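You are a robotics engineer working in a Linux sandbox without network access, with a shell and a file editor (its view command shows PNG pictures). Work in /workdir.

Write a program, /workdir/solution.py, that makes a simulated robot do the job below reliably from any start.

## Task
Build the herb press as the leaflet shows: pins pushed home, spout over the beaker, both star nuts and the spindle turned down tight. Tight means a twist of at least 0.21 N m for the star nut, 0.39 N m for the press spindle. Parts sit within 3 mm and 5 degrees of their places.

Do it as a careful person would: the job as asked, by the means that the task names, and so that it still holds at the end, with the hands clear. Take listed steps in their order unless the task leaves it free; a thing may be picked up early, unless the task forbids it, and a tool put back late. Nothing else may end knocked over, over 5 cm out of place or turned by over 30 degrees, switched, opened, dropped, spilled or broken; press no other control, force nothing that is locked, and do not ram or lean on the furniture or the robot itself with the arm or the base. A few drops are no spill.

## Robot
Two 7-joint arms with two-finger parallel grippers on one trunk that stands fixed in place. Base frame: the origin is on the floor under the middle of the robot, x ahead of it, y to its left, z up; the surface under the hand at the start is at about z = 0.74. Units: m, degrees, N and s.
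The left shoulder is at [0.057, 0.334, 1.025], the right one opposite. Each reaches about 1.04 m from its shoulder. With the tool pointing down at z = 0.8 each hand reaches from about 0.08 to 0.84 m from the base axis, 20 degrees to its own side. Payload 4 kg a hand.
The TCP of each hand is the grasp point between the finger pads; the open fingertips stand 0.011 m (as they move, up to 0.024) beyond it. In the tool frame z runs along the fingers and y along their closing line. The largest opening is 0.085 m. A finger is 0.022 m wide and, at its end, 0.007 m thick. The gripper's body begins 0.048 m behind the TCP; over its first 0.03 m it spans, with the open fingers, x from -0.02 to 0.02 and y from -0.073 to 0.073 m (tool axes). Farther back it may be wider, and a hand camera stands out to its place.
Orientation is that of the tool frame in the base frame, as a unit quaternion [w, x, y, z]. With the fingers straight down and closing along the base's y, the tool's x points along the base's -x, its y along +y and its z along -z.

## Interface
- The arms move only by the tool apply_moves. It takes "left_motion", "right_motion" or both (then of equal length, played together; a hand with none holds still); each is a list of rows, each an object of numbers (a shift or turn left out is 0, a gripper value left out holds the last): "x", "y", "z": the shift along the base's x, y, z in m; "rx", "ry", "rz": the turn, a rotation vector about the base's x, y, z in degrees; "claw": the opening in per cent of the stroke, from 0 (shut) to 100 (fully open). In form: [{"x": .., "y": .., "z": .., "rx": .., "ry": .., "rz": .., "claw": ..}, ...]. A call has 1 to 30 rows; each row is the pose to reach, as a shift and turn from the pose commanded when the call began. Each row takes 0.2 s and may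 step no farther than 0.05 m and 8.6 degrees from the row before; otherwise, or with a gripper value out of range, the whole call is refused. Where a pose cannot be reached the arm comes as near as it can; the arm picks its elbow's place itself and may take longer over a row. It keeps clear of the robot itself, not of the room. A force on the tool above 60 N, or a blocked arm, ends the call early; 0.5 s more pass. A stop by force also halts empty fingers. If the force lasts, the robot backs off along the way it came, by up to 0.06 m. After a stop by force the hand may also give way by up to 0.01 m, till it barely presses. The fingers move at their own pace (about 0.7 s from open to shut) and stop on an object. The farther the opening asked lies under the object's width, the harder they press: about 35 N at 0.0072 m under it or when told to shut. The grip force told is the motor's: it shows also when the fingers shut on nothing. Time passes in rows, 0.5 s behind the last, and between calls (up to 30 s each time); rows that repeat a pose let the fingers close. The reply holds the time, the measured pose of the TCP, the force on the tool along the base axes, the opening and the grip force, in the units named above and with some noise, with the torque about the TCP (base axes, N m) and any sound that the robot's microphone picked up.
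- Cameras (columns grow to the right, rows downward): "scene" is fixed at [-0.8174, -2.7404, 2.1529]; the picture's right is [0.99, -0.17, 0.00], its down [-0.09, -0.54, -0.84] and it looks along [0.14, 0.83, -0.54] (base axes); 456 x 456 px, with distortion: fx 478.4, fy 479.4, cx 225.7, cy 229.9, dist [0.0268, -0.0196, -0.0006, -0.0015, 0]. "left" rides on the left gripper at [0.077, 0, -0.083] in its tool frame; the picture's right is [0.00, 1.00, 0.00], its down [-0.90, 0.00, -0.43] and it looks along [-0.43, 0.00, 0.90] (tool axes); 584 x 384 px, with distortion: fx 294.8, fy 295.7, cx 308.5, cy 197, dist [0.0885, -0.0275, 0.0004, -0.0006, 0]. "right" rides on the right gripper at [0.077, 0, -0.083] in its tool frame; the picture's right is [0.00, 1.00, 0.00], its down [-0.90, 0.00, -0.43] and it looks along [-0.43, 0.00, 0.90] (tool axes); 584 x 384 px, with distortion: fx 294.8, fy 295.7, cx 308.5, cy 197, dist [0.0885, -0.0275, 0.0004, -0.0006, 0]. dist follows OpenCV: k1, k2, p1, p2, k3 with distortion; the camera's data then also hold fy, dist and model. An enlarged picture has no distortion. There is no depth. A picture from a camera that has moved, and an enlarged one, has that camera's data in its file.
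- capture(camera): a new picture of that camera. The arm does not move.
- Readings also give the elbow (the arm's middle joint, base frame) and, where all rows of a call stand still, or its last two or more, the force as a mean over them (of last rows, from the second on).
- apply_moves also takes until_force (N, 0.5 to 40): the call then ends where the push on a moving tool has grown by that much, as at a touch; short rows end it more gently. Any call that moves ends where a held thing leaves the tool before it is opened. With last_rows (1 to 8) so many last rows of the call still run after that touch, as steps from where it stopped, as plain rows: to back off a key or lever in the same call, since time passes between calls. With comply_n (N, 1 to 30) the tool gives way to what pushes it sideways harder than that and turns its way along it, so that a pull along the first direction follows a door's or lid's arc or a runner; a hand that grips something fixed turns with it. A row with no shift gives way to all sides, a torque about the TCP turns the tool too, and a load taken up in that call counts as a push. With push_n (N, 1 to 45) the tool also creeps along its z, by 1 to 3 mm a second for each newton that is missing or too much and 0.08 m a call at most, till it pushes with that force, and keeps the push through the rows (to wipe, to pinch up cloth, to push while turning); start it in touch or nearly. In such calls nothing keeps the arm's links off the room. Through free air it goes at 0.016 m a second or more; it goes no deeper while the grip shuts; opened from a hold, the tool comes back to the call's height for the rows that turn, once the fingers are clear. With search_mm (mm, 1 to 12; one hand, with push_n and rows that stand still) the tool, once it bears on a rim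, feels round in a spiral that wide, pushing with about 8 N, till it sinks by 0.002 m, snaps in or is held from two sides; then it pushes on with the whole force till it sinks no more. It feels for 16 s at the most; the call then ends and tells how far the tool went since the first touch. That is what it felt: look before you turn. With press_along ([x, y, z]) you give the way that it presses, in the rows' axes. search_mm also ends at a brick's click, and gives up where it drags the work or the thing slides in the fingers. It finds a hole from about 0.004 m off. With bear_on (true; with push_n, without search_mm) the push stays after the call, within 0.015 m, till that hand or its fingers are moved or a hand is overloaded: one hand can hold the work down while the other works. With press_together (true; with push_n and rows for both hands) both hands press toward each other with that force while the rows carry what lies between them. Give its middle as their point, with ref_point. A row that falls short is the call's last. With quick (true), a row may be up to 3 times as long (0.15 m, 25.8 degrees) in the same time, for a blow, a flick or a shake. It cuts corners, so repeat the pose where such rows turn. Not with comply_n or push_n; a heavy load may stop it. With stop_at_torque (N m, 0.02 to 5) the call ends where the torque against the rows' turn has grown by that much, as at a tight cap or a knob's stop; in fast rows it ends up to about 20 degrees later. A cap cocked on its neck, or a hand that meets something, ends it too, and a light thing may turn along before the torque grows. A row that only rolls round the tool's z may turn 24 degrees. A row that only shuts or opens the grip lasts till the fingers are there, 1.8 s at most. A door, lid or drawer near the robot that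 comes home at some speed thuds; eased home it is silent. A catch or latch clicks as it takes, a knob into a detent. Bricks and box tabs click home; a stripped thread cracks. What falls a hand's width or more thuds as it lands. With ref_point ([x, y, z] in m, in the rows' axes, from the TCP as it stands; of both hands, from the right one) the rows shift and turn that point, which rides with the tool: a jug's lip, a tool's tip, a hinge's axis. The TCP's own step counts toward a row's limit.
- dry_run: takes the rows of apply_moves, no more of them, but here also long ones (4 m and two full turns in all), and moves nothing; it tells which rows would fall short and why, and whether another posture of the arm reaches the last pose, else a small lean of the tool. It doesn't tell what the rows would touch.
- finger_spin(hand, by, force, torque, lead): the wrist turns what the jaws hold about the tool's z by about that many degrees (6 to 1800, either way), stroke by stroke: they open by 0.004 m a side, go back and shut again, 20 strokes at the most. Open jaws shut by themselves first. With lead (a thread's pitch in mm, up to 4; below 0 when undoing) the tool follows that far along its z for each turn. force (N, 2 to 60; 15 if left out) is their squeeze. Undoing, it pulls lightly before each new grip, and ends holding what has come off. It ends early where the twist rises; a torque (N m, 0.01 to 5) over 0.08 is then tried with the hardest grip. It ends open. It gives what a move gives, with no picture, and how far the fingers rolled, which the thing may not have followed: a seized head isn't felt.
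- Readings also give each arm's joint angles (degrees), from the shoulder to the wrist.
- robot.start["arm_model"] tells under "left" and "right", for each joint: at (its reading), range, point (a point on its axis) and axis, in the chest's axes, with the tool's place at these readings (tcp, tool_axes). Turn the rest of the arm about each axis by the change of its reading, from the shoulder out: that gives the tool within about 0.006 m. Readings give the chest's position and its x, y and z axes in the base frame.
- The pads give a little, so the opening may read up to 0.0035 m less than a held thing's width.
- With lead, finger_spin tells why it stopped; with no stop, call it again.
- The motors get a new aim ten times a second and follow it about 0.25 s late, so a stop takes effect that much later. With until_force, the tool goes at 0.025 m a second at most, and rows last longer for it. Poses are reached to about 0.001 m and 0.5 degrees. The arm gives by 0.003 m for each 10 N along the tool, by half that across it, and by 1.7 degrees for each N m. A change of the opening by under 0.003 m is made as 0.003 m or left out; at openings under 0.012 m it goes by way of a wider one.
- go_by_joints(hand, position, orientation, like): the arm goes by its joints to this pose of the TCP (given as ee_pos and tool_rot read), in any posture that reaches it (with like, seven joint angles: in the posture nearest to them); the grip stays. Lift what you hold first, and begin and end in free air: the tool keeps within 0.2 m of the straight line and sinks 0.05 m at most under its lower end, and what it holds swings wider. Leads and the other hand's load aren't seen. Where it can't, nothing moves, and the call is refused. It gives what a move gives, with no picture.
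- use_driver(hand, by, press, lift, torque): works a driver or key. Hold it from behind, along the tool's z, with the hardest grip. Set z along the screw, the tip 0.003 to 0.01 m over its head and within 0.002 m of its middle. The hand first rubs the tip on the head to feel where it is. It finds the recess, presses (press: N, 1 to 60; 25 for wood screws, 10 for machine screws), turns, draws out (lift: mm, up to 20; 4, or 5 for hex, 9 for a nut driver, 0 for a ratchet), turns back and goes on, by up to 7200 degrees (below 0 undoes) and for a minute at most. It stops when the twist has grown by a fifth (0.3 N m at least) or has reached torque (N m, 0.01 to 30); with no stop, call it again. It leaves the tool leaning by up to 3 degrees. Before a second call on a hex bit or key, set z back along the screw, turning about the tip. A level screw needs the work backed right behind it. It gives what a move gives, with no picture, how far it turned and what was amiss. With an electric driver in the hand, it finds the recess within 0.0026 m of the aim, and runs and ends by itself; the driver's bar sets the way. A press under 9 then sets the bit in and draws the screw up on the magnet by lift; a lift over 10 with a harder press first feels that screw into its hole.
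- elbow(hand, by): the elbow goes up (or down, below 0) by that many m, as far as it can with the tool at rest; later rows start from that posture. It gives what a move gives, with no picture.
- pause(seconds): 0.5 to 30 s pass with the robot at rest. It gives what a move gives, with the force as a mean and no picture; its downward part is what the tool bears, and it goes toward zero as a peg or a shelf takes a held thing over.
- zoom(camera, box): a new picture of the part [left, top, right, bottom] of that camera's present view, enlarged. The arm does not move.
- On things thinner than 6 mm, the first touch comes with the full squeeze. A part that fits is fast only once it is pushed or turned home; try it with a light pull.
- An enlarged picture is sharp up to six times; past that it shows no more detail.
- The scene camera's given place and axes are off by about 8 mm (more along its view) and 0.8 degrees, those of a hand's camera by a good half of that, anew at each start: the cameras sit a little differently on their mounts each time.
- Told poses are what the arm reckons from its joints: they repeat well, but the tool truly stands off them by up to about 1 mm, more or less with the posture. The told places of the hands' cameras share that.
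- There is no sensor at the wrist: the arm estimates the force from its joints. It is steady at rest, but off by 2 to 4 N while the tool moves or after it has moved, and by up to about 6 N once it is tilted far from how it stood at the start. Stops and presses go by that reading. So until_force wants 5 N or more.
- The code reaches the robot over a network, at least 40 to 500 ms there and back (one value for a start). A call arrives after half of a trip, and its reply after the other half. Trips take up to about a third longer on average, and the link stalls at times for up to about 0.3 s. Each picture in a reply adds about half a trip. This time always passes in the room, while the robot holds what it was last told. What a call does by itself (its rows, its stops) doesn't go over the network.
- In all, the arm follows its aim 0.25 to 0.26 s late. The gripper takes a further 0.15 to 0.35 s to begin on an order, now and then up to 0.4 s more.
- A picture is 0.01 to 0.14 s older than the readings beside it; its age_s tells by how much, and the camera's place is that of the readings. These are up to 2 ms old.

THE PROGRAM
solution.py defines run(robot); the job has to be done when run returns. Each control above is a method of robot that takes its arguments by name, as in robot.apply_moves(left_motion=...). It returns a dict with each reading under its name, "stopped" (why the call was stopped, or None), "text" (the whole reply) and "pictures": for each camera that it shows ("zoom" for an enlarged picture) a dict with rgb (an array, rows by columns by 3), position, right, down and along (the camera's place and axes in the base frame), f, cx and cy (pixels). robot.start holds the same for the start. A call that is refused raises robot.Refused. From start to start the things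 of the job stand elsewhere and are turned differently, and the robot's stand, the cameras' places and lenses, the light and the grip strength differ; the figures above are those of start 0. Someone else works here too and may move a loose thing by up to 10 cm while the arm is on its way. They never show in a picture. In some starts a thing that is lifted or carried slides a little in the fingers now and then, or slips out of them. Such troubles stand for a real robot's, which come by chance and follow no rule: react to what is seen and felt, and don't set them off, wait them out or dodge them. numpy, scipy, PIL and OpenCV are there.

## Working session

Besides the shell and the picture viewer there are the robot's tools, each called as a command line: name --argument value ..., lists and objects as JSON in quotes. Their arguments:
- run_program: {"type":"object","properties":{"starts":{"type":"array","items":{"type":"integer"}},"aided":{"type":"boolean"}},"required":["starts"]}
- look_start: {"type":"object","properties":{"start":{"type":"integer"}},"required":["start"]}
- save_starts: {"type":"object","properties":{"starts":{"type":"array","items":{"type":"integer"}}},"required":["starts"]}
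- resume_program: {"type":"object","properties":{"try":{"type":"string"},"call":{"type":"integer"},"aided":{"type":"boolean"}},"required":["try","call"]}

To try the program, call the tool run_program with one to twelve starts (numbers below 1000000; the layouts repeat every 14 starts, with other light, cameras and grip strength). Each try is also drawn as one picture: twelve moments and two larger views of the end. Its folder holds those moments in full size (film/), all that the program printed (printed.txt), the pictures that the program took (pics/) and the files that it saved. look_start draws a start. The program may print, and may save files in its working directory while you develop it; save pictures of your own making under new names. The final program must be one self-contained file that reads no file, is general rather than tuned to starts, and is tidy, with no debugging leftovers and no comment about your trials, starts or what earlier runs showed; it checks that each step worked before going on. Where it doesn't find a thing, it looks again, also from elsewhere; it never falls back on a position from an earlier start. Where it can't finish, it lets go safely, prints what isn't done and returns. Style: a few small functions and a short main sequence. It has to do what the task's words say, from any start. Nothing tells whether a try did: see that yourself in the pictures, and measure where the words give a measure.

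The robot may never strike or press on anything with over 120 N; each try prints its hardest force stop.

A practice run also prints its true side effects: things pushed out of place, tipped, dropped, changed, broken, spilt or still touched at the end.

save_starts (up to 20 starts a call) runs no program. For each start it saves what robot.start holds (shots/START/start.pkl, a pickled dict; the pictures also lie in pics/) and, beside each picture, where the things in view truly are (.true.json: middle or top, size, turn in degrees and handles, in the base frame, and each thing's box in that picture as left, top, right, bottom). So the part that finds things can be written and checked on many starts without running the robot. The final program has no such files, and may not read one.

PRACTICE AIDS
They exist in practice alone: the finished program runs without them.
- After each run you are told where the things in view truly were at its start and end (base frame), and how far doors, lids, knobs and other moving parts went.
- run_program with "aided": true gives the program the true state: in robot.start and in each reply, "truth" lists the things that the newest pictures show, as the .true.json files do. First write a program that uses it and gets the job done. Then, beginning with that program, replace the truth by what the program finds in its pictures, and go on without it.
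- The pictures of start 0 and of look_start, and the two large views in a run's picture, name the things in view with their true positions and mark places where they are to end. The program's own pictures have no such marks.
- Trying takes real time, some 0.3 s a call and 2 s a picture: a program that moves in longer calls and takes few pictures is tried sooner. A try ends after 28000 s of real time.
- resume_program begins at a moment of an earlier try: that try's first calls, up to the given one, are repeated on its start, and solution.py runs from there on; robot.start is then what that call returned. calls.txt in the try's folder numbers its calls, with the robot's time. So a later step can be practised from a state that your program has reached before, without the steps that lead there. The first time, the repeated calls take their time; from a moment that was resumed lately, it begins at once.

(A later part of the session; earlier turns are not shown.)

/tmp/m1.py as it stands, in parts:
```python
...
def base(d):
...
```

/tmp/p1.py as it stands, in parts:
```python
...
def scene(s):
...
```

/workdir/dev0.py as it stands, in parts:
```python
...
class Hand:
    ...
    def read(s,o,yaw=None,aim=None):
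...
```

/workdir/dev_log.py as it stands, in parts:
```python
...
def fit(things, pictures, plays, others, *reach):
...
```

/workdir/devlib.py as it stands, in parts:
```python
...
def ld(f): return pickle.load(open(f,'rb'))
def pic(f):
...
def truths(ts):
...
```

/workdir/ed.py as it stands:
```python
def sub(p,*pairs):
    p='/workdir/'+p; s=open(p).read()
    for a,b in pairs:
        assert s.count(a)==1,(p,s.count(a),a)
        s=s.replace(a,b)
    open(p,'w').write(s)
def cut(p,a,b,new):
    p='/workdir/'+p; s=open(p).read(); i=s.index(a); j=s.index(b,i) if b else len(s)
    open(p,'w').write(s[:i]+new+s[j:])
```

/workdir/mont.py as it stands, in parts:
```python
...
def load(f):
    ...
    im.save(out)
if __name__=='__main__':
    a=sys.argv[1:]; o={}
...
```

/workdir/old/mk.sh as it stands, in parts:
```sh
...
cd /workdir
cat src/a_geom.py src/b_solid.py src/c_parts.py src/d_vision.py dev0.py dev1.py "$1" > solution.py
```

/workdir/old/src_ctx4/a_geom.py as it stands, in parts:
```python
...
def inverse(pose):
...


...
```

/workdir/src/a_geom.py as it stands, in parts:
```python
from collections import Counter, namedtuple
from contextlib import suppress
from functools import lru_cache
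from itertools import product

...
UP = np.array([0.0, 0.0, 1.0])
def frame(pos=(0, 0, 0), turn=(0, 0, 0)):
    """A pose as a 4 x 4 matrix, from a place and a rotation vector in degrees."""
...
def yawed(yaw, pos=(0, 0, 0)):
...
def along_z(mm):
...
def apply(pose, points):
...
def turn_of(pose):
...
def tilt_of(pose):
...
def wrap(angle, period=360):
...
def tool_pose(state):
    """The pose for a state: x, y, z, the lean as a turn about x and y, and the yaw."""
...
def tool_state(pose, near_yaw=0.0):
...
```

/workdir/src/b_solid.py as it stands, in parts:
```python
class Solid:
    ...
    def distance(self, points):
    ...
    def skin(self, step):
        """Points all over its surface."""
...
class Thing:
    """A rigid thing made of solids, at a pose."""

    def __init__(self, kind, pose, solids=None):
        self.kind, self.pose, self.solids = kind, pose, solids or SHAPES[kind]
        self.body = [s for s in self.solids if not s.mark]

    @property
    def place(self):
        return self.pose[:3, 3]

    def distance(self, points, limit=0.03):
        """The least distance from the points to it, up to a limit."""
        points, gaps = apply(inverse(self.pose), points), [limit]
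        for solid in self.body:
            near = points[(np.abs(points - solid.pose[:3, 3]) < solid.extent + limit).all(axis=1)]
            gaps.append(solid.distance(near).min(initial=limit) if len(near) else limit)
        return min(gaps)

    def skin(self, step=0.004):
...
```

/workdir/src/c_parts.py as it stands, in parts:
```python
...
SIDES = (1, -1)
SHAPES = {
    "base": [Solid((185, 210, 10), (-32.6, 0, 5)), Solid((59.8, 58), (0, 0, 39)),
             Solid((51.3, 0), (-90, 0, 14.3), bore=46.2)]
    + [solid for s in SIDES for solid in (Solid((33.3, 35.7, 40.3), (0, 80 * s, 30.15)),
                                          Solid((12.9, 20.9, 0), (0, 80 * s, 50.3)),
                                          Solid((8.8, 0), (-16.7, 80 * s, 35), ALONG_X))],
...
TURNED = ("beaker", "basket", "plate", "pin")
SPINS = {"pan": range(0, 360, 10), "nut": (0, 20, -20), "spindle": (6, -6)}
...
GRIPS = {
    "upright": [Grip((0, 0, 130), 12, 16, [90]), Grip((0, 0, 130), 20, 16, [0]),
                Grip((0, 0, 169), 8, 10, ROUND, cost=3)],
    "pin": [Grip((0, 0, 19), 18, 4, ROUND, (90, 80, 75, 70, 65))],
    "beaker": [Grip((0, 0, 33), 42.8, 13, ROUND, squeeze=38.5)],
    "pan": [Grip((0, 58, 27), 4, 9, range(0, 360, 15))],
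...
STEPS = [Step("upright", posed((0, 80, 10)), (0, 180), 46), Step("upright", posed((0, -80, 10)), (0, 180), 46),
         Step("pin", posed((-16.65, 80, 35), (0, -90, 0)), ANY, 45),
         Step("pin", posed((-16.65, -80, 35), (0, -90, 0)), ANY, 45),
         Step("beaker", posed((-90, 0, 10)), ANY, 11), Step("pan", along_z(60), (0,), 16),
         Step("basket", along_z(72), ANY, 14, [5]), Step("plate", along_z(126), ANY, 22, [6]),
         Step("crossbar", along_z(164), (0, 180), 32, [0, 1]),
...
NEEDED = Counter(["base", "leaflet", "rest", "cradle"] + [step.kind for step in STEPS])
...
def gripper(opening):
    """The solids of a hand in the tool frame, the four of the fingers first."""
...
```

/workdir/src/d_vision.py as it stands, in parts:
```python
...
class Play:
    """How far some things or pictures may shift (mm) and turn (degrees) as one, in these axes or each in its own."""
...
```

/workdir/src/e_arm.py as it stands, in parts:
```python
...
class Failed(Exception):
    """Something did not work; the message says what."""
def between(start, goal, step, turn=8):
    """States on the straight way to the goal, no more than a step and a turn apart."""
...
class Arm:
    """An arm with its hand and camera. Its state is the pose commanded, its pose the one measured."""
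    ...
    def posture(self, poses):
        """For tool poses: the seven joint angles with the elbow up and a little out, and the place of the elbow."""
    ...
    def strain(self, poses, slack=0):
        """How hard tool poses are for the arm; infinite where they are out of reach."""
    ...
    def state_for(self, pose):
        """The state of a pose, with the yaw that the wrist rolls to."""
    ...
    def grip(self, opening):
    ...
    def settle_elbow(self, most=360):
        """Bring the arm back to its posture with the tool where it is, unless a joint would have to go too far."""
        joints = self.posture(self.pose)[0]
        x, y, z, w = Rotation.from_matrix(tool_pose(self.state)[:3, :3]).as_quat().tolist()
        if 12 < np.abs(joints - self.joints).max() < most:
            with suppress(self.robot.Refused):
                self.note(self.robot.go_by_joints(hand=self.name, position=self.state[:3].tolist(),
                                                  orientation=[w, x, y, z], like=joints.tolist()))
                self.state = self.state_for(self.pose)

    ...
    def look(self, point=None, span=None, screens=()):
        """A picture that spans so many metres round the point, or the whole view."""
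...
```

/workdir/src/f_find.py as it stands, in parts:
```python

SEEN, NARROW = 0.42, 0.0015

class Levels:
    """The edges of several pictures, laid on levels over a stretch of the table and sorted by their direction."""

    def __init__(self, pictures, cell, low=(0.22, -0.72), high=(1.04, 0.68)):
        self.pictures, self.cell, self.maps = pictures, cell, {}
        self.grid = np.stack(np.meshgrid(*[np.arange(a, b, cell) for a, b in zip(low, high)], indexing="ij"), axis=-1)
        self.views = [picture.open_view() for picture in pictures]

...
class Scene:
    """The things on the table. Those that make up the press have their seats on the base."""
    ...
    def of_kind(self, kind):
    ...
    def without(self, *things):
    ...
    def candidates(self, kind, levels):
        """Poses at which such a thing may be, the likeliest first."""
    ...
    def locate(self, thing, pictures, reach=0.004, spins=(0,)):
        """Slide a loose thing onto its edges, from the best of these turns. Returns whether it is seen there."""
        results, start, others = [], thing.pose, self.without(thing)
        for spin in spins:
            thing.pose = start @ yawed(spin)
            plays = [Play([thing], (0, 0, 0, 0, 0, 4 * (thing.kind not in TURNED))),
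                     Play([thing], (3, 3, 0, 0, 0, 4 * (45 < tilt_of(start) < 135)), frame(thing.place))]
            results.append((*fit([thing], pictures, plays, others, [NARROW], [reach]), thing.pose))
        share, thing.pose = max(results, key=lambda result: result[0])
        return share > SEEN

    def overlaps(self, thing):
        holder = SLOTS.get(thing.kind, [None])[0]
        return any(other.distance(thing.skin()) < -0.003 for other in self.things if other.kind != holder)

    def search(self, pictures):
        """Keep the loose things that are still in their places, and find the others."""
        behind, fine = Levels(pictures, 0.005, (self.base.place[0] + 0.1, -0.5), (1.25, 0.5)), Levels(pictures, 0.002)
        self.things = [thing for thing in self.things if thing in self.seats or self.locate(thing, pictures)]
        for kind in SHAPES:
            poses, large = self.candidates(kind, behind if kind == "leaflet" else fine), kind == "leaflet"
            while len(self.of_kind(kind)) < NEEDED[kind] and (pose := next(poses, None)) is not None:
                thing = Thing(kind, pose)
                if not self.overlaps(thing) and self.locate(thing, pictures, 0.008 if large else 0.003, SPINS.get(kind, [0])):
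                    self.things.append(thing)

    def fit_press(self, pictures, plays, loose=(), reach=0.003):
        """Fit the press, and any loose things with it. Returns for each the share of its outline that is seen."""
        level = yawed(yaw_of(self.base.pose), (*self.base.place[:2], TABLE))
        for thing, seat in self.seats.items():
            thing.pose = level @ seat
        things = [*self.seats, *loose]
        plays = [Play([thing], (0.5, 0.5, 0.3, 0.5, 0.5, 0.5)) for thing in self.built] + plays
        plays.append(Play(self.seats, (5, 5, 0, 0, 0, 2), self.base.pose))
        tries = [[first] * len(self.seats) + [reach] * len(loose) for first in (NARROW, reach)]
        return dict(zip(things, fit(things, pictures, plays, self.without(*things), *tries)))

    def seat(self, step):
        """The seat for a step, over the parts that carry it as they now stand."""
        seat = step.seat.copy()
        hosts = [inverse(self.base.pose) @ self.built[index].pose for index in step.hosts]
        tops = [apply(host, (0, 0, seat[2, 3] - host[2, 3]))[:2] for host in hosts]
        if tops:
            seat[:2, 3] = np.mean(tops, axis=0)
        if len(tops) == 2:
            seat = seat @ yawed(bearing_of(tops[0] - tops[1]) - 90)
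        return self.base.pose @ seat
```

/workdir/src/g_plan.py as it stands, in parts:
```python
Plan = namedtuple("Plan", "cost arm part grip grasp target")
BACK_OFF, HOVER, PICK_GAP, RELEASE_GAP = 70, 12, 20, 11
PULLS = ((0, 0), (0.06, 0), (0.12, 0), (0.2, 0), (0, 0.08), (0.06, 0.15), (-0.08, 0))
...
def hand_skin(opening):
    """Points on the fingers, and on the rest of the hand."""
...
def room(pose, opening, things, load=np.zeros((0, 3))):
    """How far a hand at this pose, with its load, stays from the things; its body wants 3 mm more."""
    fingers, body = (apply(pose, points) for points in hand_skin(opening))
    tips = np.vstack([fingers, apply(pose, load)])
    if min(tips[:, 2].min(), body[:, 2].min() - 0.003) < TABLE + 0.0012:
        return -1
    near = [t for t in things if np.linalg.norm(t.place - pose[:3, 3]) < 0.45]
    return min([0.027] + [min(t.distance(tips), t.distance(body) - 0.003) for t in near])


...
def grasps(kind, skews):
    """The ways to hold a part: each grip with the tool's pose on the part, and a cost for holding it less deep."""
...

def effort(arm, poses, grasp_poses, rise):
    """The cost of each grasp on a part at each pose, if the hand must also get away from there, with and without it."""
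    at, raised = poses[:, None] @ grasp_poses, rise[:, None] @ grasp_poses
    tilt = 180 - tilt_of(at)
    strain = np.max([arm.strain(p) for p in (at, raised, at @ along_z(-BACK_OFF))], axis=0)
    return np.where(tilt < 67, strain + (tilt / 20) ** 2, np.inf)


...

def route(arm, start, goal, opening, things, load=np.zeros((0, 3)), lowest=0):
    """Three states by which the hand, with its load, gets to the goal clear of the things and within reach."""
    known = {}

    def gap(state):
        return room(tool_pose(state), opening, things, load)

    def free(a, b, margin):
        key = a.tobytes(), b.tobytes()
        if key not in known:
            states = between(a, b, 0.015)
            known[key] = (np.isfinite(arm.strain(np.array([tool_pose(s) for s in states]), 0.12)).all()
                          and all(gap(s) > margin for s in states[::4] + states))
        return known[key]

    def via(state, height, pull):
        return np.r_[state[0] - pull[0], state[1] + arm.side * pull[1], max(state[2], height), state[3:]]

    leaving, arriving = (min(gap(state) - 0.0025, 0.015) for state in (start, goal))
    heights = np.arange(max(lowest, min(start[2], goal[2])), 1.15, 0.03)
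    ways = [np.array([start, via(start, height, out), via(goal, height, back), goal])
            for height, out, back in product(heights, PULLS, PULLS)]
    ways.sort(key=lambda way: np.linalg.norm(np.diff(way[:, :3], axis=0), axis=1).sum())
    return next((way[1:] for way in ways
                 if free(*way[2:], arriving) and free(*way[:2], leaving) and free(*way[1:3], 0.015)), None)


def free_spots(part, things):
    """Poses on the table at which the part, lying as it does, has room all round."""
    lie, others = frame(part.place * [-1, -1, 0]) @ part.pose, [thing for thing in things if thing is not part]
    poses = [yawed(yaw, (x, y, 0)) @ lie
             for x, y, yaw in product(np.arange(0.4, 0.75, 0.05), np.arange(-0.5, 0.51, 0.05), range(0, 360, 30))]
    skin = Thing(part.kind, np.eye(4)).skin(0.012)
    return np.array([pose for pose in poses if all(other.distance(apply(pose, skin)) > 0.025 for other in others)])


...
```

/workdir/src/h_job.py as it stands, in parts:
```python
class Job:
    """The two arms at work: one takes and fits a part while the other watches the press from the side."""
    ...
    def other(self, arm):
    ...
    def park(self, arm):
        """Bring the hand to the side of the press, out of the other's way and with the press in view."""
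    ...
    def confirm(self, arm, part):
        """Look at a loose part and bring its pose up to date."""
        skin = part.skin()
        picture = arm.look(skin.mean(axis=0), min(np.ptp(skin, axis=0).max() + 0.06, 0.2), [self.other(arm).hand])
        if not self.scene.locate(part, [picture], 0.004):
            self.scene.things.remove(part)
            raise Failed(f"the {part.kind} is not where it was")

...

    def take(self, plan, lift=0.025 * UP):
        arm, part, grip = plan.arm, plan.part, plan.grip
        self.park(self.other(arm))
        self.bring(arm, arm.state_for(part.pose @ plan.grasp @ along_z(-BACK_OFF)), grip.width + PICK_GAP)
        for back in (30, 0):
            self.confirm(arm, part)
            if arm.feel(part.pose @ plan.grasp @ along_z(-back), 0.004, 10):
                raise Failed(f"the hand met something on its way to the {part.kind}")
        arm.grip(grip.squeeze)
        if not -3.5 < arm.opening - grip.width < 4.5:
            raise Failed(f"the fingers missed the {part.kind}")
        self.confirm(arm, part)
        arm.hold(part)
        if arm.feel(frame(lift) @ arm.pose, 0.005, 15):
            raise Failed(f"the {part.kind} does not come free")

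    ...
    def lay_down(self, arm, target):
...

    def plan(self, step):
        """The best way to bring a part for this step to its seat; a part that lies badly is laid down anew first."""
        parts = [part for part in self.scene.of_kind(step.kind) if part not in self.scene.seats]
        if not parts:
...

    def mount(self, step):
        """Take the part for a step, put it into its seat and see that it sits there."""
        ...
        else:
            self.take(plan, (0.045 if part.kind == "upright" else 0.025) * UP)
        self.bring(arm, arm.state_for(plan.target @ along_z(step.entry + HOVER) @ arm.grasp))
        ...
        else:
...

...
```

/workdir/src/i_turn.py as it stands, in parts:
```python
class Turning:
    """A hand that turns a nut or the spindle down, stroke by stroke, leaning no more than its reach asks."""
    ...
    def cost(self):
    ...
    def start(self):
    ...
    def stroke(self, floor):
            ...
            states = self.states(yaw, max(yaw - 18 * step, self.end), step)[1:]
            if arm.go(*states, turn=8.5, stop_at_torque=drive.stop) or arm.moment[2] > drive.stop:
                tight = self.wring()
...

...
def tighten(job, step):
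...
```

View /workdir/v/a.png

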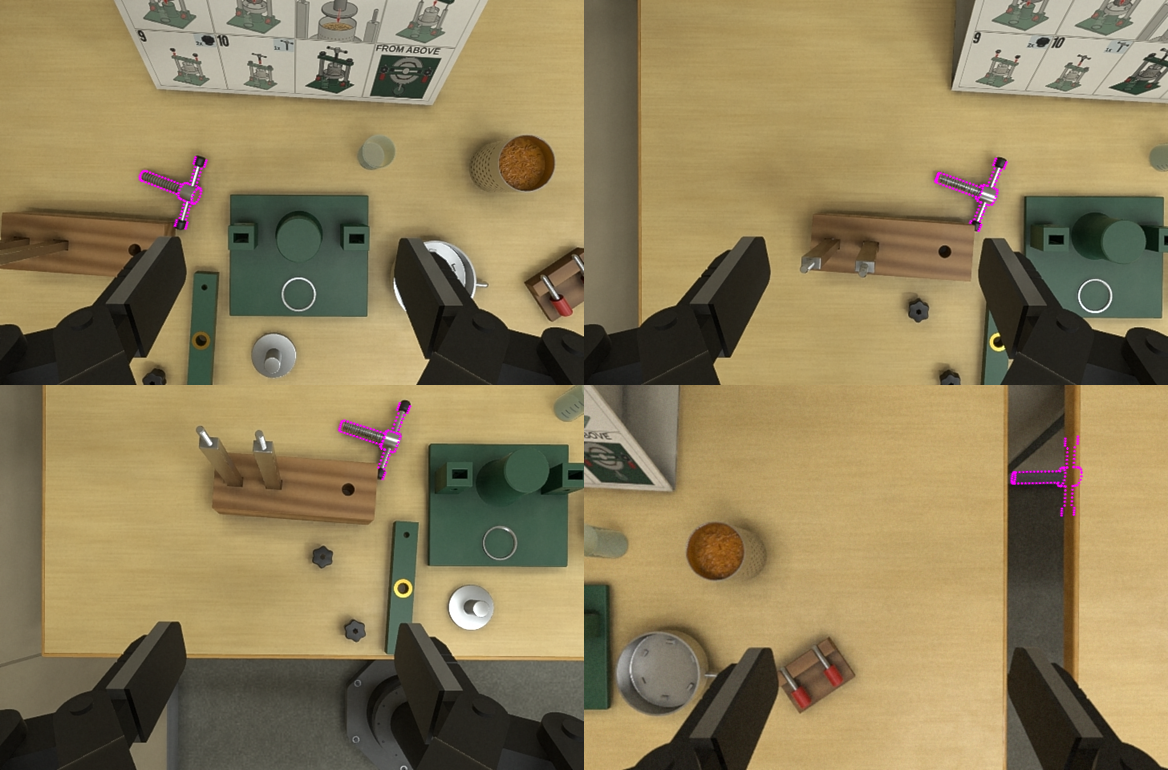

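```bash
cd /workdir && python3 - <<'EOF'
from ed import *
sub('src/f_find.py',
('SEEN, NARROW = 0.42, 0.0015','SEEN, SURE, NARROW = 0.42, 0.7, 0.0015'),
('low=(0.22, -0.72), high=(1.04, 0.68)):','middle=(0.62, 0), half=(0.36, 0.64)):'),
('''        self.grid = np.stack(np.meshgrid(*[np.arange(a, b, cell) for a, b in zip(low, high)], indexing="ij"), axis=-1)
''','''        axes = [np.arange(m - h, m + h, cell) for m, h in zip(middle, half)]
        self.grid = np.stack(np.meshgrid(*axes, indexing="ij"), axis=-1)
'''),
('''from the best of these turns. Returns whether it is seen there."""''','''from the best of these turns. Returns the share that is seen of it."""'''),
('        return share > SEEN\n','        return share\n'))
cut('src/f_find.py','    def search(self','    def fit_press','''    def find(self, kind, levels):
        """The best match for one more thing of this kind, or None."""
        most, best = SEEN, None
        for pose in self.candidates(kind, levels):
            thing = Thing(kind, pose)
            if not self.overlaps(thing):
                share = self.locate(thing, levels.pictures, 1.6 * levels.cell, SPINS.get(kind, [0]))
                if share > most:
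                    most, best = share, thing
            if most > SURE:
                break
        return best

    def search(self, pictures):
        """Keep the loose things that are still in their places, and find the others."""
        around = Levels(pictures, 0.002, self.base.place + [0.04, 0, 0])
        behind = Levels(pictures, 0.005, self.base.place + [0.38, 0, 0], (0.28, 0.5))
        self.things = [thing for thing in self.things if thing in self.seats or self.locate(thing, pictures) > SURE]
        for kind in SHAPES:
            for _ in range(NEEDED[kind] - len(self.of_kind(kind))):
                self.things += filter(None, [self.find(kind, behind if kind == "leaflet" else around)])

''')
sub('src/h_job.py',('if not self.scene.locate(part, [picture], 0.004):','if self.scene.locate(part, [picture]) < SEEN:'))
sub('src/e_arm.py',('if 12 < np.abs','if 16 < np.abs'))
EOF
cat > /tmp/d2.py <<'EOF'
exec(open('/workdir/devlib.py').read())
np.set_printoptions(precision=1)
import os
os.makedirs('/workdir/scenes',exist_ok=True)
for run in sys.argv[1:]:
    P=[pic(f'/workdir/runs/{run}/p{k:03d}.pkl') for k in range(16)]; sv=P[:8]; cal=[P[8:12],P[12:16]]
    T=truths([t for p in P for t in p.truth or []]); S=Scene(); t0=time.time()
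    S.base.pose=next(S.candidates('base',Levels(sv,.005))); S.fit_press(sv,[],reach=.01)
    for k in (0,1):
        v=cal[k]+sv[4*k:4*k+4]
        for reach in (.012,.004,.002): sh=S.fit_press(v,[Play(v,(5,5,5,.7,.7,.7))],reach=reach)[S.base]
    S.search(sv); print(run,'%.0fs'%(time.time()-t0),len(S.things),end=' ')
    for t in S.things:
        d=min([(np.linalg.norm(t.place-o.place),wrap(turn_of(t.pose@inverse(o.pose))[2],{'nut':60,'crossbar':180,'upright':180,'rest':180}.get(t.kind,360))) for o in T if o.kind==t.kind] or [(1,0)])
        print('%s[%.0f %.0f %.2f]'%(t.kind[:3],d[0]*1000,0 if t.kind in TURNED else d[1],fit([t],sv,[Play([t],[0]*6)],S.without(t),[0])[0]),end=' ')
    print(flush=True)
    pickle.dump([(t.kind,t.pose) for t in S.things],open('/workdir/scenes/%d.pkl'%(int(run.split('start')[1])%14),'wb'))
EOF
(OMP_NUM_THREADS=1 python3 /tmp/d2.py 024_start{0,1,3,5} 028_start{30,32,34} > /tmp/o1.txt 2>&1 &  OMP_NUM_THREADS=1 python3 /tmp/d2.py 028_start{35,36,37,38,39,40,41} > /tmp/o2.txt 2>&1; wait); cat /tmp/o1.txt /tmp/o2.txt
```

```text
024_start0 34s 16 bas[0 0 0.88] lea[0 0 0.73] res[0 -0 0.93] cra[2 0 0.91] pan[0 0 0.78] bas[2 0 0.77] cro[1 0 0.92] upr[1 4 0.82] upr[1 4 0.83] spi[4 -1 0.73] pla[2 0 0.85] pin[1 0 0.82] pin[1 0 0.82] bea[1 0 0.73] nut[1 1 0.87] nut[1 1 0.87] 
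024_start1 36s 16 bas[1 0 0.86] lea[1 0 0.75] res[0 0 0.94] cra[1 0 0.92] pan[1 0 0.78] bas[0 0 0.77] cro[1 -0 0.94] upr[1 1 0.82] upr[1 1 0.82] spi[2 0 0.79] pla[0 0 0.88] pin[1 0 0.82] pin[2 0 0.78] bea[1 0 0.77] nut[1 -0 0.88] nut[1 -0 0.88] 
024_start3 36s 16 bas[1 -0 0.88] lea[2 -0 0.76] res[1 -0 0.89] cra[1 -0 0.90] pan[1 -0 0.77] bas[2 0 0.80] cro[0 0 0.91] upr[1 1 0.81] upr[1 1 0.81] spi[1 1 0.71] pla[1 0 0.85] pin[1 0 0.83] pin[2 0 0.83] bea[0 0 0.77] nut[0 2 0.91] nut[0 2 0.91] 
024_start5 48s 16 bas[1 0 0.82] lea[2 1 0.73] res[2 -0 0.83] cra[1 -1 0.90] pan[1 -0 0.70] bas[0 0 0.72] cro[2 0 0.87] upr[1 1 0.69] upr[1 1 0.68] spi[1 -180 0.77] pla[0 0 0.90] pin[1 0 0.79] pin[0 0 0.79] bea[1 0 0.73] nut[1 2 0.89] nut[1 2 0.89] 
028_start30 37s 16 bas[1 0 0.88] lea[1 0 0.79] res[1 0 0.89] cra[0 0 0.92] pan[1 -0 0.79] bas[0 0 0.78] cro[1 -0 0.92] upr[0 2 0.78] upr[0 2 0.78] spi[2 1 0.70] pla[1 0 0.86] pin[0 0 0.83] pin[1 0 0.81] bea[1 0 0.72] nut[1 1 0.91] nut[1 0 0.91] 
028_start32 36s 16 bas[1 0 0.85] lea[1 -0 0.72] res[1 0 0.90] cra[1 -0 0.89] pan[1 1 0.77] bas[1 0 0.75] cro[0 -0 0.96] upr[0 1 0.83] upr[0 1 0.83] spi[1 -0 0.72] pla[0 0 0.86] pin[2 0 0.82] pin[2 0 0.83] bea[2 0 0.82] nut[0 1 0.85] nut[0 1 0.85] 
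028_start34 36s 16 bas[1 0 0.85] lea[0 0 0.72] res[1 0 0.89] cra[1 -0 0.87] pan[1 0 0.74] bas[1 0 0.79] cro[1 -0 0.91] upr[1 1 0.73] upr[1 0 0.73] spi[2 -0 0.73] pla[2 0 0.83] pin[1 0 0.85] pin[1 0 0.85] bea[1 0 0.77] nut[1 -0 0.87] nut[1 -0 0.87] 
028_start35 36s 16 bas[1 0 0.87] lea[0 -0 0.81] res[0 -0 0.91] cra[1 -0 0.93] pan[1 -0 0.81] bas[1 0 0.87] cro[1 -0 0.95] upr[0 -1 0.83] upr[0 -1 0.83] spi[6 -1 0.69] pla[1 0 0.88] pin[1 0 0.80] pin[1 0 0.79] bea[0 0 0.77] nut[1 1 0.89] nut[1 1 0.89] 
028_start36 36s 16 bas[1 0 0.86] lea[1 -1 0.76] res[1 -1 0.90] cra[1 -1 0.92] pan[1 -0 0.80] bas[1 0 0.84] cro[0 -1 0.93] upr[1 -0 0.83] upr[1 -0 0.83] spi[2 1 0.74] pla[1 0 0.84] pin[0 0 0.81] pin[0 0 0.82] bea[1 0 0.81] nut[0 -0 0.90] nut[0 0 0.89] 
028_start37 36s 16 bas[1 0 0.86] lea[0 -0 0.72] res[1 0 0.90] cra[1 -0 0.88] pan[1 -0 0.72] bas[1 0 0.81] cro[1 0 0.95] upr[0 1 0.80] upr[0 1 0.81] spi[6 -0 0.68] pla[1 0 0.90] pin[1 0 0.78] pin[2 0 0.78] bea[1 0 0.73] nut[0 2 0.87] nut[0 2 0.87] 
028_start38 35s 16 bas[1 0 0.81] lea[2 0 0.73] res[2 0 0.84] cra[1 -1 0.93] pan[1 0 0.73] bas[1 0 0.83] cro[1 -0 0.88] upr[2 1 0.73] upr[2 1 0.72] spi[3 -1 0.73] pla[1 0 0.84] pin[1 0 0.84] pin[1 0 0.83] bea[1 0 0.77] nut[1 -1 0.83] nut[1 -1 0.83] 
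028_start39 34s 16 bas[1 -0 0.88] lea[1 -0 0.74] res[1 0 0.94] cra[1 0 0.92] pan[1 -1 0.79] bas[2 0 0.85] cro[0 0 0.93] upr[0 1 0.82] upr[0 1 0.82] spi[1 -0 0.79] pla[1 0 0.90] pin[0 0 0.83] pin[1 0 0.84] bea[1 0 0.80] nut[0 0 0.92] nut[0 0 0.92] 
028_start40 40s 16 bas[1 0 0.80] lea[1 -0 0.71] res[2 0 0.80] cra[0 -0 0.88] pan[0 0 0.72] bas[1 0 0.85] cro[1 1 0.89] upr[2 4 0.71] upr[2 4 0.71] spi[2 0 0.68] pla[1 0 0.82] pin[2 0 0.82] pin[2 0 0.85] bea[2 0 0.73] nut[1 2 0.82] nut[1 2 0.83] 
028_start41 40s 16 bas[0 0 0.84] lea[1 0 0.75] res[1 -0 0.87] cra[1 -1 0.93] pan[0 -0 0.76] bas[1 0 0.81] cro[1 -0 0.85] upr[1 -2 0.73] upr[1 -2 0.73] spi[4 -1 0.69] pla[1 0 0.87] pin[1 0 0.86] pin[1 0 0.85] bea[1 0 0.78] nut[1 -0 0.83] nut[1 -1 0.83] 
```

```bash
cd /workdir && python3 -c "
import pickle
print([(k,p[:2,3].round(3)) for k,p in pickle.load(open('scenes/0.pkl','rb')) if k in ('nut','upright','pin')])" && python3 - <<'EOF'
from ed import *
sub('src/f_find.py',
('''        return any(other.distance(thing.skin()) < -0.003 for other in self.things if other.kind != holder)''',
'''        points = np.vstack([thing.skin(), apply(thing.pose, thing.body[0].pose[:3, 3])])
        return any(other.distance(points) < -0.003 for other in self.things if other.kind != holder)'''))
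EOF
sed -i "s/print('%s\[%.0f %.0f %.2f\]'%(t.kind\[:3\],/if t.kind in ('nut','upright','pin') or d[0]>.004: print('%s(%d,%d)[%.0f %.0f %.2f]'%(t.kind[:3],*t.place[:2]*1000,/" /tmp/d2.py
(OMP_NUM_THREADS=1 python3 /tmp/d2.py 024_start{0,1,3,5} 028_start{30,32,34} > /tmp/o1.txt 2>&1 &  OMP_NUM_THREADS=1 python3 /tmp/d2.py 028_start{35,36,37,38,39,40,41} > /tmp/o2.txt 2>&1; wait); cat /tmp/o1.txt /tmp/o2.txt
```

```text
[('upright', array([0.662, 0.454])), ('upright', array([0.662, 0.454])), ('pin', array([ 0.471, -0.278])), ('pin', array([ 0.471, -0.278])), ('nut', array([0.598, 0.266])), ('nut', array([0.598, 0.266]))]
024_start0 31s 16 upr(661,454)[1 4 0.83] upr(653,508)[1 2 0.83] pin(471,-278)[1 0 0.82] pin(453,-331)[1 0 0.85] nut(597,265)[1 1 0.87] nut(772,264)[1 -0 0.87] 
024_start1 30s 16 upr(693,442)[1 1 0.82] upr(687,497)[0 2 0.87] pin(412,-260)[1 0 0.84] pin(420,-316)[1 0 0.86] nut(629,252)[1 -0 0.88] nut(415,146)[1 -1 0.92] 
024_start3 31s 16 upr(763,286)[1 1 0.81] upr(780,338)[0 2 0.80] pin(588,-397)[1 0 0.83] pin(575,-452)[2 0 0.82] nut(496,-46)[0 2 0.91] nut(540,267)[0 -1 0.88] 
024_start5 42s 16 upr(709,317)[1 1 0.69] upr(689,266)[2 1 0.64] pin(498,-301)[1 0 0.81] pin(511,-356)[0 0 0.83] nut(414,-68)[1 2 0.89] nut(409,258)[2 3 0.84] 
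028_start30 32s 16 upr(635,437)[0 2 0.78] upr(638,491)[0 2 0.79] pin(556,-286)[0 0 0.84] pin(587,-332)[0 0 0.84] nut(534,366)[1 1 0.91] nut(424,316)[0 2 0.86] 
028_start32 33s 16 upr(602,381)[0 1 0.83] upr(602,436)[0 0 0.86] pin(448,-334)[2 0 0.83] pin(413,-378)[2 0 0.88] nut(773,303)[0 1 0.85] nut(376,145)[1 1 0.91] 
028_start34 34s 16 upr(654,253)[1 1 0.73] upr(648,307)[1 0 0.84] pin(466,-369)[1 0 0.85] pin(473,-425)[1 0 0.83] nut(563,254)[1 -0 0.87] nut(791,321)[1 -2 0.84] 
028_start35 31s 16 upr(715,324)[0 -1 0.83] upr(714,380)[1 -1 0.84] spi(759,462)[6 -1 0.70] pin(620,-336)[1 0 0.82] pin(624,-392)[1 0 0.88] nut(578,364)[1 1 0.89] nut(581,221)[1 1 0.88] 
028_start36 29s 16 upr(601,295)[1 -0 0.83] upr(605,351)[0 -1 0.87] pin(429,-349)[0 0 0.83] pin(425,-405)[1 0 0.83] nut(403,145)[0 -0 0.90] nut(418,-4)[1 -3 0.88] 
028_start37 32s 16 upr(605,318)[0 1 0.80] upr(605,373)[0 1 0.86] spi(449,347)[6 -0 0.68] pin(393,-247)[1 0 0.82] pin(385,-303)[2 0 0.77] nut(419,236)[0 2 0.87] nut(359,37)[1 -0 0.87] 
028_start38 31s 16 upr(743,340)[2 1 0.73] upr(751,394)[3 0 0.81] pin(524,-344)[1 0 0.83] pin(548,-395)[1 0 0.86] nut(559,186)[1 -1 0.83] nut(499,250)[2 -2 0.81] 
028_start39 30s 16 upr(617,236)[0 1 0.82] upr(616,290)[0 0 0.88] pin(421,-394)[0 0 0.84] pin(418,-450)[1 0 0.86] nut(502,157)[0 0 0.92] nut(399,-7)[0 -2 0.90] 
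028_start40 35s 16 upr(621,408)[2 4 0.71] upr(626,462)[2 -1 0.71] pin(469,-202)[2 0 0.84] pin(450,-255)[1 0 0.82] nut(701,-15)[1 2 0.82] nut(734,471)[3 3 0.82] 
028_start41 35s 16 upr(738,360)[1 -2 0.73] upr(738,415)[1 -2 0.79] spi(501,471)[4 -1 0.69] pin(565,-271)[1 0 0.86] pin(568,-327)[1 0 0.88] nut(629,349)[1 -0 0.83] nut(471,296)[0 -0 0.81] 
```

```bash
cd /workdir && python3 - <<'EOF'
from ed import *
sub('src/a_geom.py',('from itertools import product','from itertools import islice, product'))
sub('src/g_plan.py',('BACK_OFF, HOVER, PICK_GAP, RELEASE_GAP = 70, 12, 20, 11','BACK_OFF, LIFT, HOVER, PICK_GAP, RELEASE_GAP = 70, 45, 12, 20, 11'))
cut('src/g_plan.py','def effort(','def route(','''def effort(arm, poses, grasp_poses, raised):
    """The cost of each grasp on a part at each pose, if the hand must also get away from there, with and without it."""
    at = poses[:, None] @ grasp_poses
    tilt, costs = 180 - tilt_of(at), np.full(at.shape[:2], np.inf)
    i, j = np.nonzero(tilt < 67)
    strains = [arm.strain(p) for p in (at[i, j], raised[i] @ grasp_poses[j], at[i, j] @ along_z(-BACK_OFF))]
    costs[i, j] = np.max(strains, axis=0) + (tilt[i, j] / 20) ** 2
    return costs


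def choose(arms, part, targets, entry, things, skews=(0,)):
    """The easiest way to take the part and bring it to one of the target poses, or None."""
    grips, poses, costs = grasps(part.kind, skews)
    targets, others, known = np.reshape(targets, (-1, 4, 4)), [t for t in things if t is not part], {}

    def crowding(pose, grasp, width, gap, lifted):
        key = (np.round(pose @ grasp, 3) + 0.0).tobytes(), width, gap
        if key not in known:
            around = [*others, Thing(part.kind, pose)]
            least = min(room(pose @ grasp, width, others), room(lifted @ grasp, width, others),
                        *(room(pose @ grasp @ along_z(-back), width + gap, around) for back in (0, 20, 45)))
            known[key] = 3 * max(0, 1 - least / 0.008) if least > 0.001 else np.inf
        return known[key]

    def feasible():
        """Plans without a collision at either end, the cheapest first."""
        waiting = []
        for index in np.argsort(totals, axis=None)[:np.isfinite(totals).sum()]:
            a, t, g = np.unravel_index(index, totals.shape)
            while waiting and waiting[0].cost <= totals[a, t, g]:
                yield waiting.pop(0)
            total = totals[a, t, g] + crowding(part.pose, poses[g], grips[g].width, PICK_GAP, lifted)
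            if total < np.inf:
                total += crowding(targets[t], poses[g], grips[g].width, RELEASE_GAP, entries[t])
            if total < np.inf:
                insort(waiting, Plan(total, arms[a], part, grips[g], poses[g], targets[t]), key=lambda plan: plan.cost)
        yield from waiting

    def has_route(plan):
        ends = [plan.arm.state_for(pose @ plan.grasp) for pose in (lifted, plan.target @ along_z(entry))]
        load = apply(inverse(part.pose @ plan.grasp), part.skin())
        return route(plan.arm, *ends, plan.grip.width, others, load) is not None

    lifted, entries = along_z(LIFT) @ part.pose, targets @ along_z(entry)
    totals = np.array([costs + effort(arm, part.pose[None], poses, lifted[None]) + effort(arm, targets, poses, entries)
                       for arm in arms])
    return next(filter(has_route, islice(feasible(), 25)), None)


''')
sub('src/a_geom.py',('from collections','from bisect import insort\nfrom collections'))
s=open('src/g_plan.py').read(); s=s[:s.index('def free_spots')]+'''def free_spots(part, things, base):
    """Poses beside the base at which the part, lying as it does, has room all round."""
    skin, others = part.skin(0.012), [thing for thing in things if thing is not part]
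    to_origin = frame(skin.mean(axis=0) * [-1, -1, 0])
    moves = [yawed(yaw, base.place * [1, 1, 0] + [x, y, 0]) @ to_origin
             for x, y, yaw in product(np.arange(-0.19, 0.1, 0.05), np.arange(-0.48, 0.5, 0.06), range(0, 360, 30))]
    return np.array([move @ part.pose for move in moves if all(t.distance(apply(move, skin)) > 0.025 for t in others)])


def choose_detour(arm, part, targets, entry, scene, later):
    """A plan that lays the part down where it can be taken well when things stand as they will later, or None."""
    _, poses, costs = grasps(part.kind, (0,))
    spots, others = free_spots(part, scene.things + later, scene.base), [thing for thing in later if thing is not part]
    totals = (effort(arm, spots, poses, along_z(LIFT) @ spots) + costs
              + effort(arm, targets, poses, targets @ along_z(entry)).min(axis=0)).min(axis=1)
    good = (spot for spot in spots[np.argsort(totals)[:30]] if choose([arm], Thing(part.kind, spot), targets, entry, others))
    return choose([arm], part, list(islice(good, 8)), 0, scene.things, (0, 12, -12))


def cheapest(plans):
    return min(filter(None, plans), key=lambda plan: plan.cost, default=None)
'''
open('src/g_plan.py','w').write(s)
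sub('src/f_find.py',('for index in step.hosts]','for index in step.hosts if index < len(self.built)]'),
('''        return self.base.pose @ seat
''','''        return self.base.pose @ seat

    def task(self, step):
        """The poses that the part of a step may take in its seat, and the height over them to which it is carried."""
        return np.array([self.seat(step) @ yawed(spin) for spin in step.spins]), step.entry + HOVER
'''))
cut('src/h_job.py','    def plan(self','    def mount(','''    def relocate(self, part, step, later):
        """Lay a part down anew, so that it can be taken for its step when things stand as they will later."""
        plan = cheapest(choose_detour(arm, part, *self.scene.task(step), self.scene, later) for arm in self.arms)
        if plan:
            self.take(plan)
            self.lay_down(plan.arm, plan.target)
            self.confirm(plan.arm, part)

    def prepare(self):
        """Go through the steps in thought, and move now what could not be taken once the press has risen."""
        later = list(self.scene.things)
        for step in STEPS:
            parts = [part for part in self.scene.of_kind(step.kind) if part in later]
            plan = cheapest(choose(self.arms, part, *self.scene.task(step), later) for part in parts)
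            if parts and not plan:
                self.relocate(parts[0], step, later)
            if parts:
                later[later.index(plan.part if plan else parts[0])] = Thing(step.kind, self.scene.seat(step))

    def plan(self, step):
        """The best way to bring a part for this step to its seat; a part that lies badly is laid down anew first."""
        parts = [part for part in self.scene.of_kind(step.kind) if part not in self.scene.seats]
        if not parts:
            raise Failed(f"no loose {step.kind} is seen")
        for last_try in (False, True):
            if plan := cheapest(choose(self.arms, part, *self.scene.task(step), self.scene.things) for part in parts):
                return plan
            if not last_try:
                self.relocate(parts[0], step, self.scene.things)
        raise Failed(f"no hand can take the {step.kind} as it lies")

''')
sub('src/h_job.py',('def take(self, plan, lift=0.025 * UP):','def take(self, plan, lift=LIFT / 1000 * UP):'),
('self.take(plan, (0.045 if part.kind == "upright" else 0.025) * UP)','self.take(plan)'))
EOF
cat > dry.py <<'EOF'
"""dev: kinematic dry run of the whole job on saved scenes; checks reach, winding and collisions of every state"""
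exec(open('/workdir/devlib.py').read())
import os
np.set_printoptions(precision=2)
V=int(os.environ.get('V',0))
class FR:
    Refused=KeyError
    def __init__(s,st): s.start=st
def make(layout,things=None):
    job=Job(FR(ld(f'/workdir/shots/{layout}/start.pkl'))); L=things or ld(f'/workdir/scenes/{layout}.pkl')
    job.scene.base.pose=L[0][1]; job.scene.things+=[Thing(k,p) for k,p in L[1:]]
    for a in job.arms:
        a.middle=L[0][1][1,3]; a.job=job; a.state=np.array([.47,.4*a.side,1.1,0,-25,180*a.side]); a.opening=85; put(a,a.state)
    job.bad=set(); job.what=''; return job
def put(a,s):
    a.state=np.array(s); a.pose=tool_pose(s); a.hand=Thing('hand',a.pose,gripper(round(a.opening))); a.joints=a.posture(a.pose)[0]
    if a.load: a.load.pose=a.pose@inverse(a.grasp)
def go(a,*goals,step=.04,turn=8,opening=None,**o):
    job=a.job
    if opening is not None:
        a.opening=min(opening,85)
        if opening<a.__dict__.get('width',0): a.opening=a.width
    for s in [s for p,q in zip((a.state,*goals),goals) for s in between(p,q,max(step,.01),8)]:
        old=a.joints; put(a,s); q=a.joints
        if np.abs(q-old).max()>45: job.bad.add(job.what+' JUMP')
        if not np.isfinite(a.strain(a.pose,.13)): job.bad.add(job.what+' STRAIN')
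        if room(a.pose,round(a.opening),[job.other(a).hand])<.01: job.bad.add(job.what+' HANDS')
        if not a.__dict__.get('turning') and room(a.pose,round(a.opening),[t for t in job.scene.things if t is not a.load and t is not a.__dict__.get('aim')])<0: job.bad.add(job.what+' HIT')
    if 'stop_at_torque' in o:
        a.n=a.__dict__.get('n',0)+1
        if a.n%5==0: return 'torque'
Arm.go=go; Arm.settle_elbow=lambda a,most=0:None; Arm.press=lambda *a,**k:None
Job.confirm=lambda *a:None; Job.observe=lambda *a,**k:None
_take=Job.take
def take(job,plan,*a):
    plan.arm.width=plan.grip.width; plan.arm.aim=plan.part; arm=plan.arm
    q=[arm.state_for(p@plan.grasp) for p in (plan.part.pose,plan.target)]; tilt=max(np.hypot(*s[3:5]) for s in q)
    if V or plan.cost>12 or job.what.startswith('prep'): print('   %-14s %-8s %-5s w%d cost %.1f'%(job.what,plan.part.kind,arm.name,plan.grip.width,plan.cost),(plan.part.place[:2]*1000).round(),q[0][3:].round(),arm.posture(tool_pose(q[0]))[0][3:].round(),'->',(plan.target[:2,3]*1000).round(),q[1][3:].round(),arm.posture(tool_pose(q[1]))[0][3:].round(),flush=True)
    _take(job,plan,*a)
Job.take=take
def insert(job,arm,step,target): arm.go(tool_state(target@arm.grasp,arm.state[5])); return True
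Job.insert=insert
_lay=Job.lay_down
def lay(job,arm,target): _lay(job,arm,along_z(4)@target)
Job.lay_down=lay
def wring(t): t.part.pose=frame(-STEPS[len(t.arm.job.scene.built)-1].thread/1000*UP)@t.part.pose; t.arm.job.lean=(t.arm.name,t.lean,round(t.cost(),1)); return True
Turning.wring=wring
def dry(job,name):
    t0=time.time(); print(name,flush=True)
    try:
        job.what='prep'; job.prepare(); t1=time.time()
        for k,step in enumerate(STEPS):
            job.what='%d%s'%(k,step.kind); job.mount(step)
            if step.thread:
                job.what+=' turn'
                for a in job.arms: a.aim=job.scene.built[-1]; a.width=29*(step.kind=='nut')
                tighten(job,step)
                if V or job.lean[2]>6: print('   ',job.what,job.lean)
        for a in job.arms: job.park(a)
        print('   ok %.0f+%.0fs'%(t1-t0,time.time()-t1),sorted(job.bad),flush=True); return True
    except Failed as e: print('   FAILED',job.what,e,sorted(job.bad),'%.0fs'%(time.time()-t0),flush=True)
if __name__=='__main__':
    for s in sys.argv[1:]: dry(make(int(s)),'layout '+s)
EOF
cat > par.sh <<'EOF'
#!/bin/bash
# dev: par.sh script args... : runs the args split over two processes
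s=$1; shift; a=(); b=(); i=0; for x in "$@"; do if ((i%2)); then b+=($x); else a+=($x); fi; i=$((i+1)); done
export OMP_NUM_THREADS=1 OPENBLAS_NUM_THREADS=1
python3 $s "${a[@]}" > /tmp/o1.txt 2>&1 & python3 $s "${b[@]}" > /tmp/o2.txt 2>&1; wait; cat /tmp/o1.txt /tmp/o2.txt
EOF
chmod +x par.sh; timeout 570 ./par.sh dry.py 0 1 3 5 || cat /tmp/o1.txt /tmp/o2.txt
```

```text
layout 0
   prep           spindle  left  w16 cost 1.7 [545. 409.] [  2.  -1. 161.] [105.  48.  45. -13.] -> [445. 403.] [ -0.   2. 281.] [ 114.   51.   45. -144.]
   ok 84+84s []
layout 3
   prep           pan      right w4 cost 2.4 [ 752. -261.] [   0.    0. -260.] [  59.   28.   65. -101.] -> [ 707. -292.] [   0.    0. -200.] [ 63.  28.  63. -35.]
   FAILED 11spindle no hand can take the spindle as it lies [] 257s
layout 1
   prep           pin      right w18 cost 2.1 [ 413. -261.] [  -0.    0. -173.] [126.  63.  46. -67.] -> [409. -20.] [  -0.    0. -173.] [105.  43.  45. -74.]
   ok 81+79s []
layout 5
   ok 58+83s []
```

```bash
cd /workdir && cat > /tmp/pr.py <<'EOF'
exec(open('/workdir/dry.py').read().split("if __name__")[0])
import cProfile,pstats
job=make(5); print([len(x) for x in hand_skin(50)],{k:len(grasps(k,(0,))[0]) for k in GRIPS})
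cProfile.run('job.prepare()','/tmp/prof'); pstats.Stats('/tmp/prof').sort_stats('cumtime').print_stats(16)
EOF
OMP_NUM_THREADS=1 python3 /tmp/pr.py 2>&1 | cut -c1-150 | grep -v '^$'
```

```text
[680, 2616] {'upright': 756, 'pin': 480, 'beaker': 648, 'pan': 1296, 'basket': 648, 'plate': 648, 'crossbar': 54, 'nut': 162, 'spindle': 630}
Fri Jan  1 17:54:04 2027    /tmp/prof
         20192721 function calls (19602703 primitive calls) in 66.321 seconds
   Ordered by: cumulative time
   List reduced from 203 to 16 due to restriction <16>
   ncalls  tottime  percall  cumtime  percall filename:lineno(function)
        1    0.000    0.000   66.320   66.320 {built-in method builtins.exec}
        1    0.000    0.000   66.320   66.320 <string>:1(<module>)
        1    0.000    0.000   66.320   66.320 /workdir/src/h_job.py:156(prepare)
       12    0.000    0.000   66.320    5.527 /workdir/src/g_plan.py:131(cheapest)
590007/12    0.151    0.000   66.320    5.527 {built-in method builtins.min}
       27    0.001    0.000   66.320    2.456 /workdir/src/h_job.py:161(<genexpr>)
       15    0.007    0.000   66.315    4.421 /workdir/src/g_plan.py:46(choose)
    30/15    0.000    0.000   65.705    4.380 {built-in method builtins.next}
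    14964    0.783    0.000   64.103    0.004 /workdir/src/g_plan.py:15(room)
   371654   21.187    0.000   61.275    0.000 /workdir/src/b_solid.py:92(distance)
       30    0.099    0.003   53.505    1.783 /workdir/src/g_plan.py:60(feasible)
    19105    0.129    0.000   53.360    0.003 /workdir/src/g_plan.py:51(crowding)
    10164    0.053    0.000   33.702    0.003 /workdir/src/g_plan.py:56(<genexpr>)
  1151814   26.966    0.000   26.966    0.000 {method 'reduce' of 'numpy.ufunc' objects}
   950805    0.411    0.000   26.531    0.000 {method 'all' of 'numpy.ndarray' objects}
```

```bash
cd /workdir && python3 - <<'EOF'
from ed import *
sub('src/b_solid.py',
('''        self.body = [s for s in self.solids if not s.mark]
''','''        self.body = [s for s in self.solids if not s.mark]
        corners = np.array([s.pose[:3, 3] + sign * s.extent for s in self.body for sign in SIDES])
        self.middle, self.radius = (corners.min(axis=0) + corners.max(axis=0)) / 2, np.linalg.norm(np.ptp(corners, axis=0)) / 2
'''),
('''        points, gaps = apply(inverse(self.pose), points), [limit]
        for solid in self.body:
            near = points[(np.abs(points - solid.pose[:3, 3]) < solid.extent + limit).all(axis=1)]
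            gaps.append(solid.distance(near).min(initial=limit) if len(near) else limit)
        return min(gaps)
''','''        points = points[np.square(points - self.centre) @ np.ones(3) < (self.radius + limit) ** 2]
        points, gaps = (points - self.place) @ self.pose[:3, :3], [limit]
        for solid in self.body if len(points) else ():
            x, y, z = (np.abs(points - solid.pose[:3, 3]) < solid.extent + limit).T
            if len(near := points[x & y & z]):
                gaps.append(solid.distance(near).min())
        return min(gaps)
'''),
('''    def distance(self, points, limit=0.03):''','''    @property
    def centre(self):
        return apply(self.pose, self.middle)

    def distance(self, points, limit=0.02):'''))
sub('src/g_plan.py',
('''    near = [t for t in things if np.linalg.norm(t.place - pose[:3, 3]) < 0.45]
    return min([0.027] +''','''    low, high = np.minimum(tips.min(axis=0), body.min(axis=0)) - 0.02, np.maximum(tips.max(axis=0), body.max(axis=0)) + 0.02
    near = [t for t in things if np.linalg.norm(t.centre - np.clip(t.centre, low, high)) < t.radius]
    return min([0.017] +'''),
('t.distance(apply(move, skin)) > 0.025','t.distance(apply(move, skin), 0.03) > 0.025'),
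('''            least = min(room(pose @ grasp, width, others), room(lifted @ grasp, width, others),
                        *(room(pose @ grasp @ along_z(-back), width + gap, around) for back in (0, 20, 45)))
''','''            checks = [(pose @ grasp @ along_z(-back), width + gap, around) for back in (0, 20, 45)]
            least = np.inf
            for check in checks + [(pose @ grasp, width, others), (lifted @ grasp, width, others)]:
                least = min(least, room(*check)) if least > 0.001 else 0
'''))
sub('src/h_job.py',('''        skin = part.skin()
        picture = arm.look(skin.mean(axis=0), min(np.ptp(skin, axis=0).max() + 0.06, 0.2), [self.other(arm).hand])''',
'''        picture = arm.look(part.centre, min(np.ptp(part.skin(), axis=0).max() + 0.06, 0.2), [self.other(arm).hand])'''))
sub('src/g_plan.py',('frame(skin.mean(axis=0) * [-1, -1, 0])','frame(part.centre * [-1, -1, 0])'))
sub('src/f_find.py',('apply(thing.pose, thing.body[0].pose[:3, 3])])','thing.centre])'))
EOF
OMP_NUM_THREADS=1 python3 /tmp/pr.py 2>&1 | cut -c1-150 | grep -v '^$'
```

```text
[680, 2616] {'upright': 756, 'pin': 480, 'beaker': 648, 'pan': 1296, 'basket': 648, 'plate': 648, 'crossbar': 54, 'nut': 162, 'spindle': 630}
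Fri Jan  1 17:54:35 2027    /tmp/prof
         7813131 function calls (7633754 primitive calls) in 14.872 seconds
   Ordered by: cumulative time
   List reduced from 207 to 16 due to restriction <16>
   ncalls  tottime  percall  cumtime  percall filename:lineno(function)
        1    0.000    0.000   14.872   14.872 {built-in method builtins.exec}
        1    0.000    0.000   14.872   14.872 <string>:1(<module>)
        1    0.000    0.000   14.872   14.872 /workdir/src/h_job.py:155(prepare)
       12    0.000    0.000   14.871    1.239 /workdir/src/g_plan.py:134(cheapest)
179366/12    0.038    0.000   14.871    1.239 {built-in method builtins.min}
       27    0.001    0.000   14.871    0.551 /workdir/src/h_job.py:160(<genexpr>)
       15    0.007    0.000   14.866    0.991 /workdir/src/g_plan.py:47(choose)
    30/15    0.000    0.000   14.233    0.949 {built-in method builtins.next}
    12571    0.694    0.000   12.852    0.001 /workdir/src/g_plan.py:15(room)
       30    0.083    0.003   10.980    0.366 /workdir/src/g_plan.py:63(feasible)
    19105    0.132    0.000   10.855    0.001 /workdir/src/g_plan.py:52(crowding)
    95868    4.287    0.000    5.977    0.000 /workdir/src/b_solid.py:98(distance)
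   173717    3.591    0.000    3.591    0.000 {method 'reduce' of 'numpy.ufunc' objects}
       15    0.003    0.000    3.254    0.217 /workdir/src/g_plan.py:77(has_route)
       15    0.008    0.001    3.226    0.215 /workdir/src/g_plan.py:88(route)
       30    0.004    0.000    2.839    0.095 /workdir/src/g_plan.py:111(<genexpr>)
```

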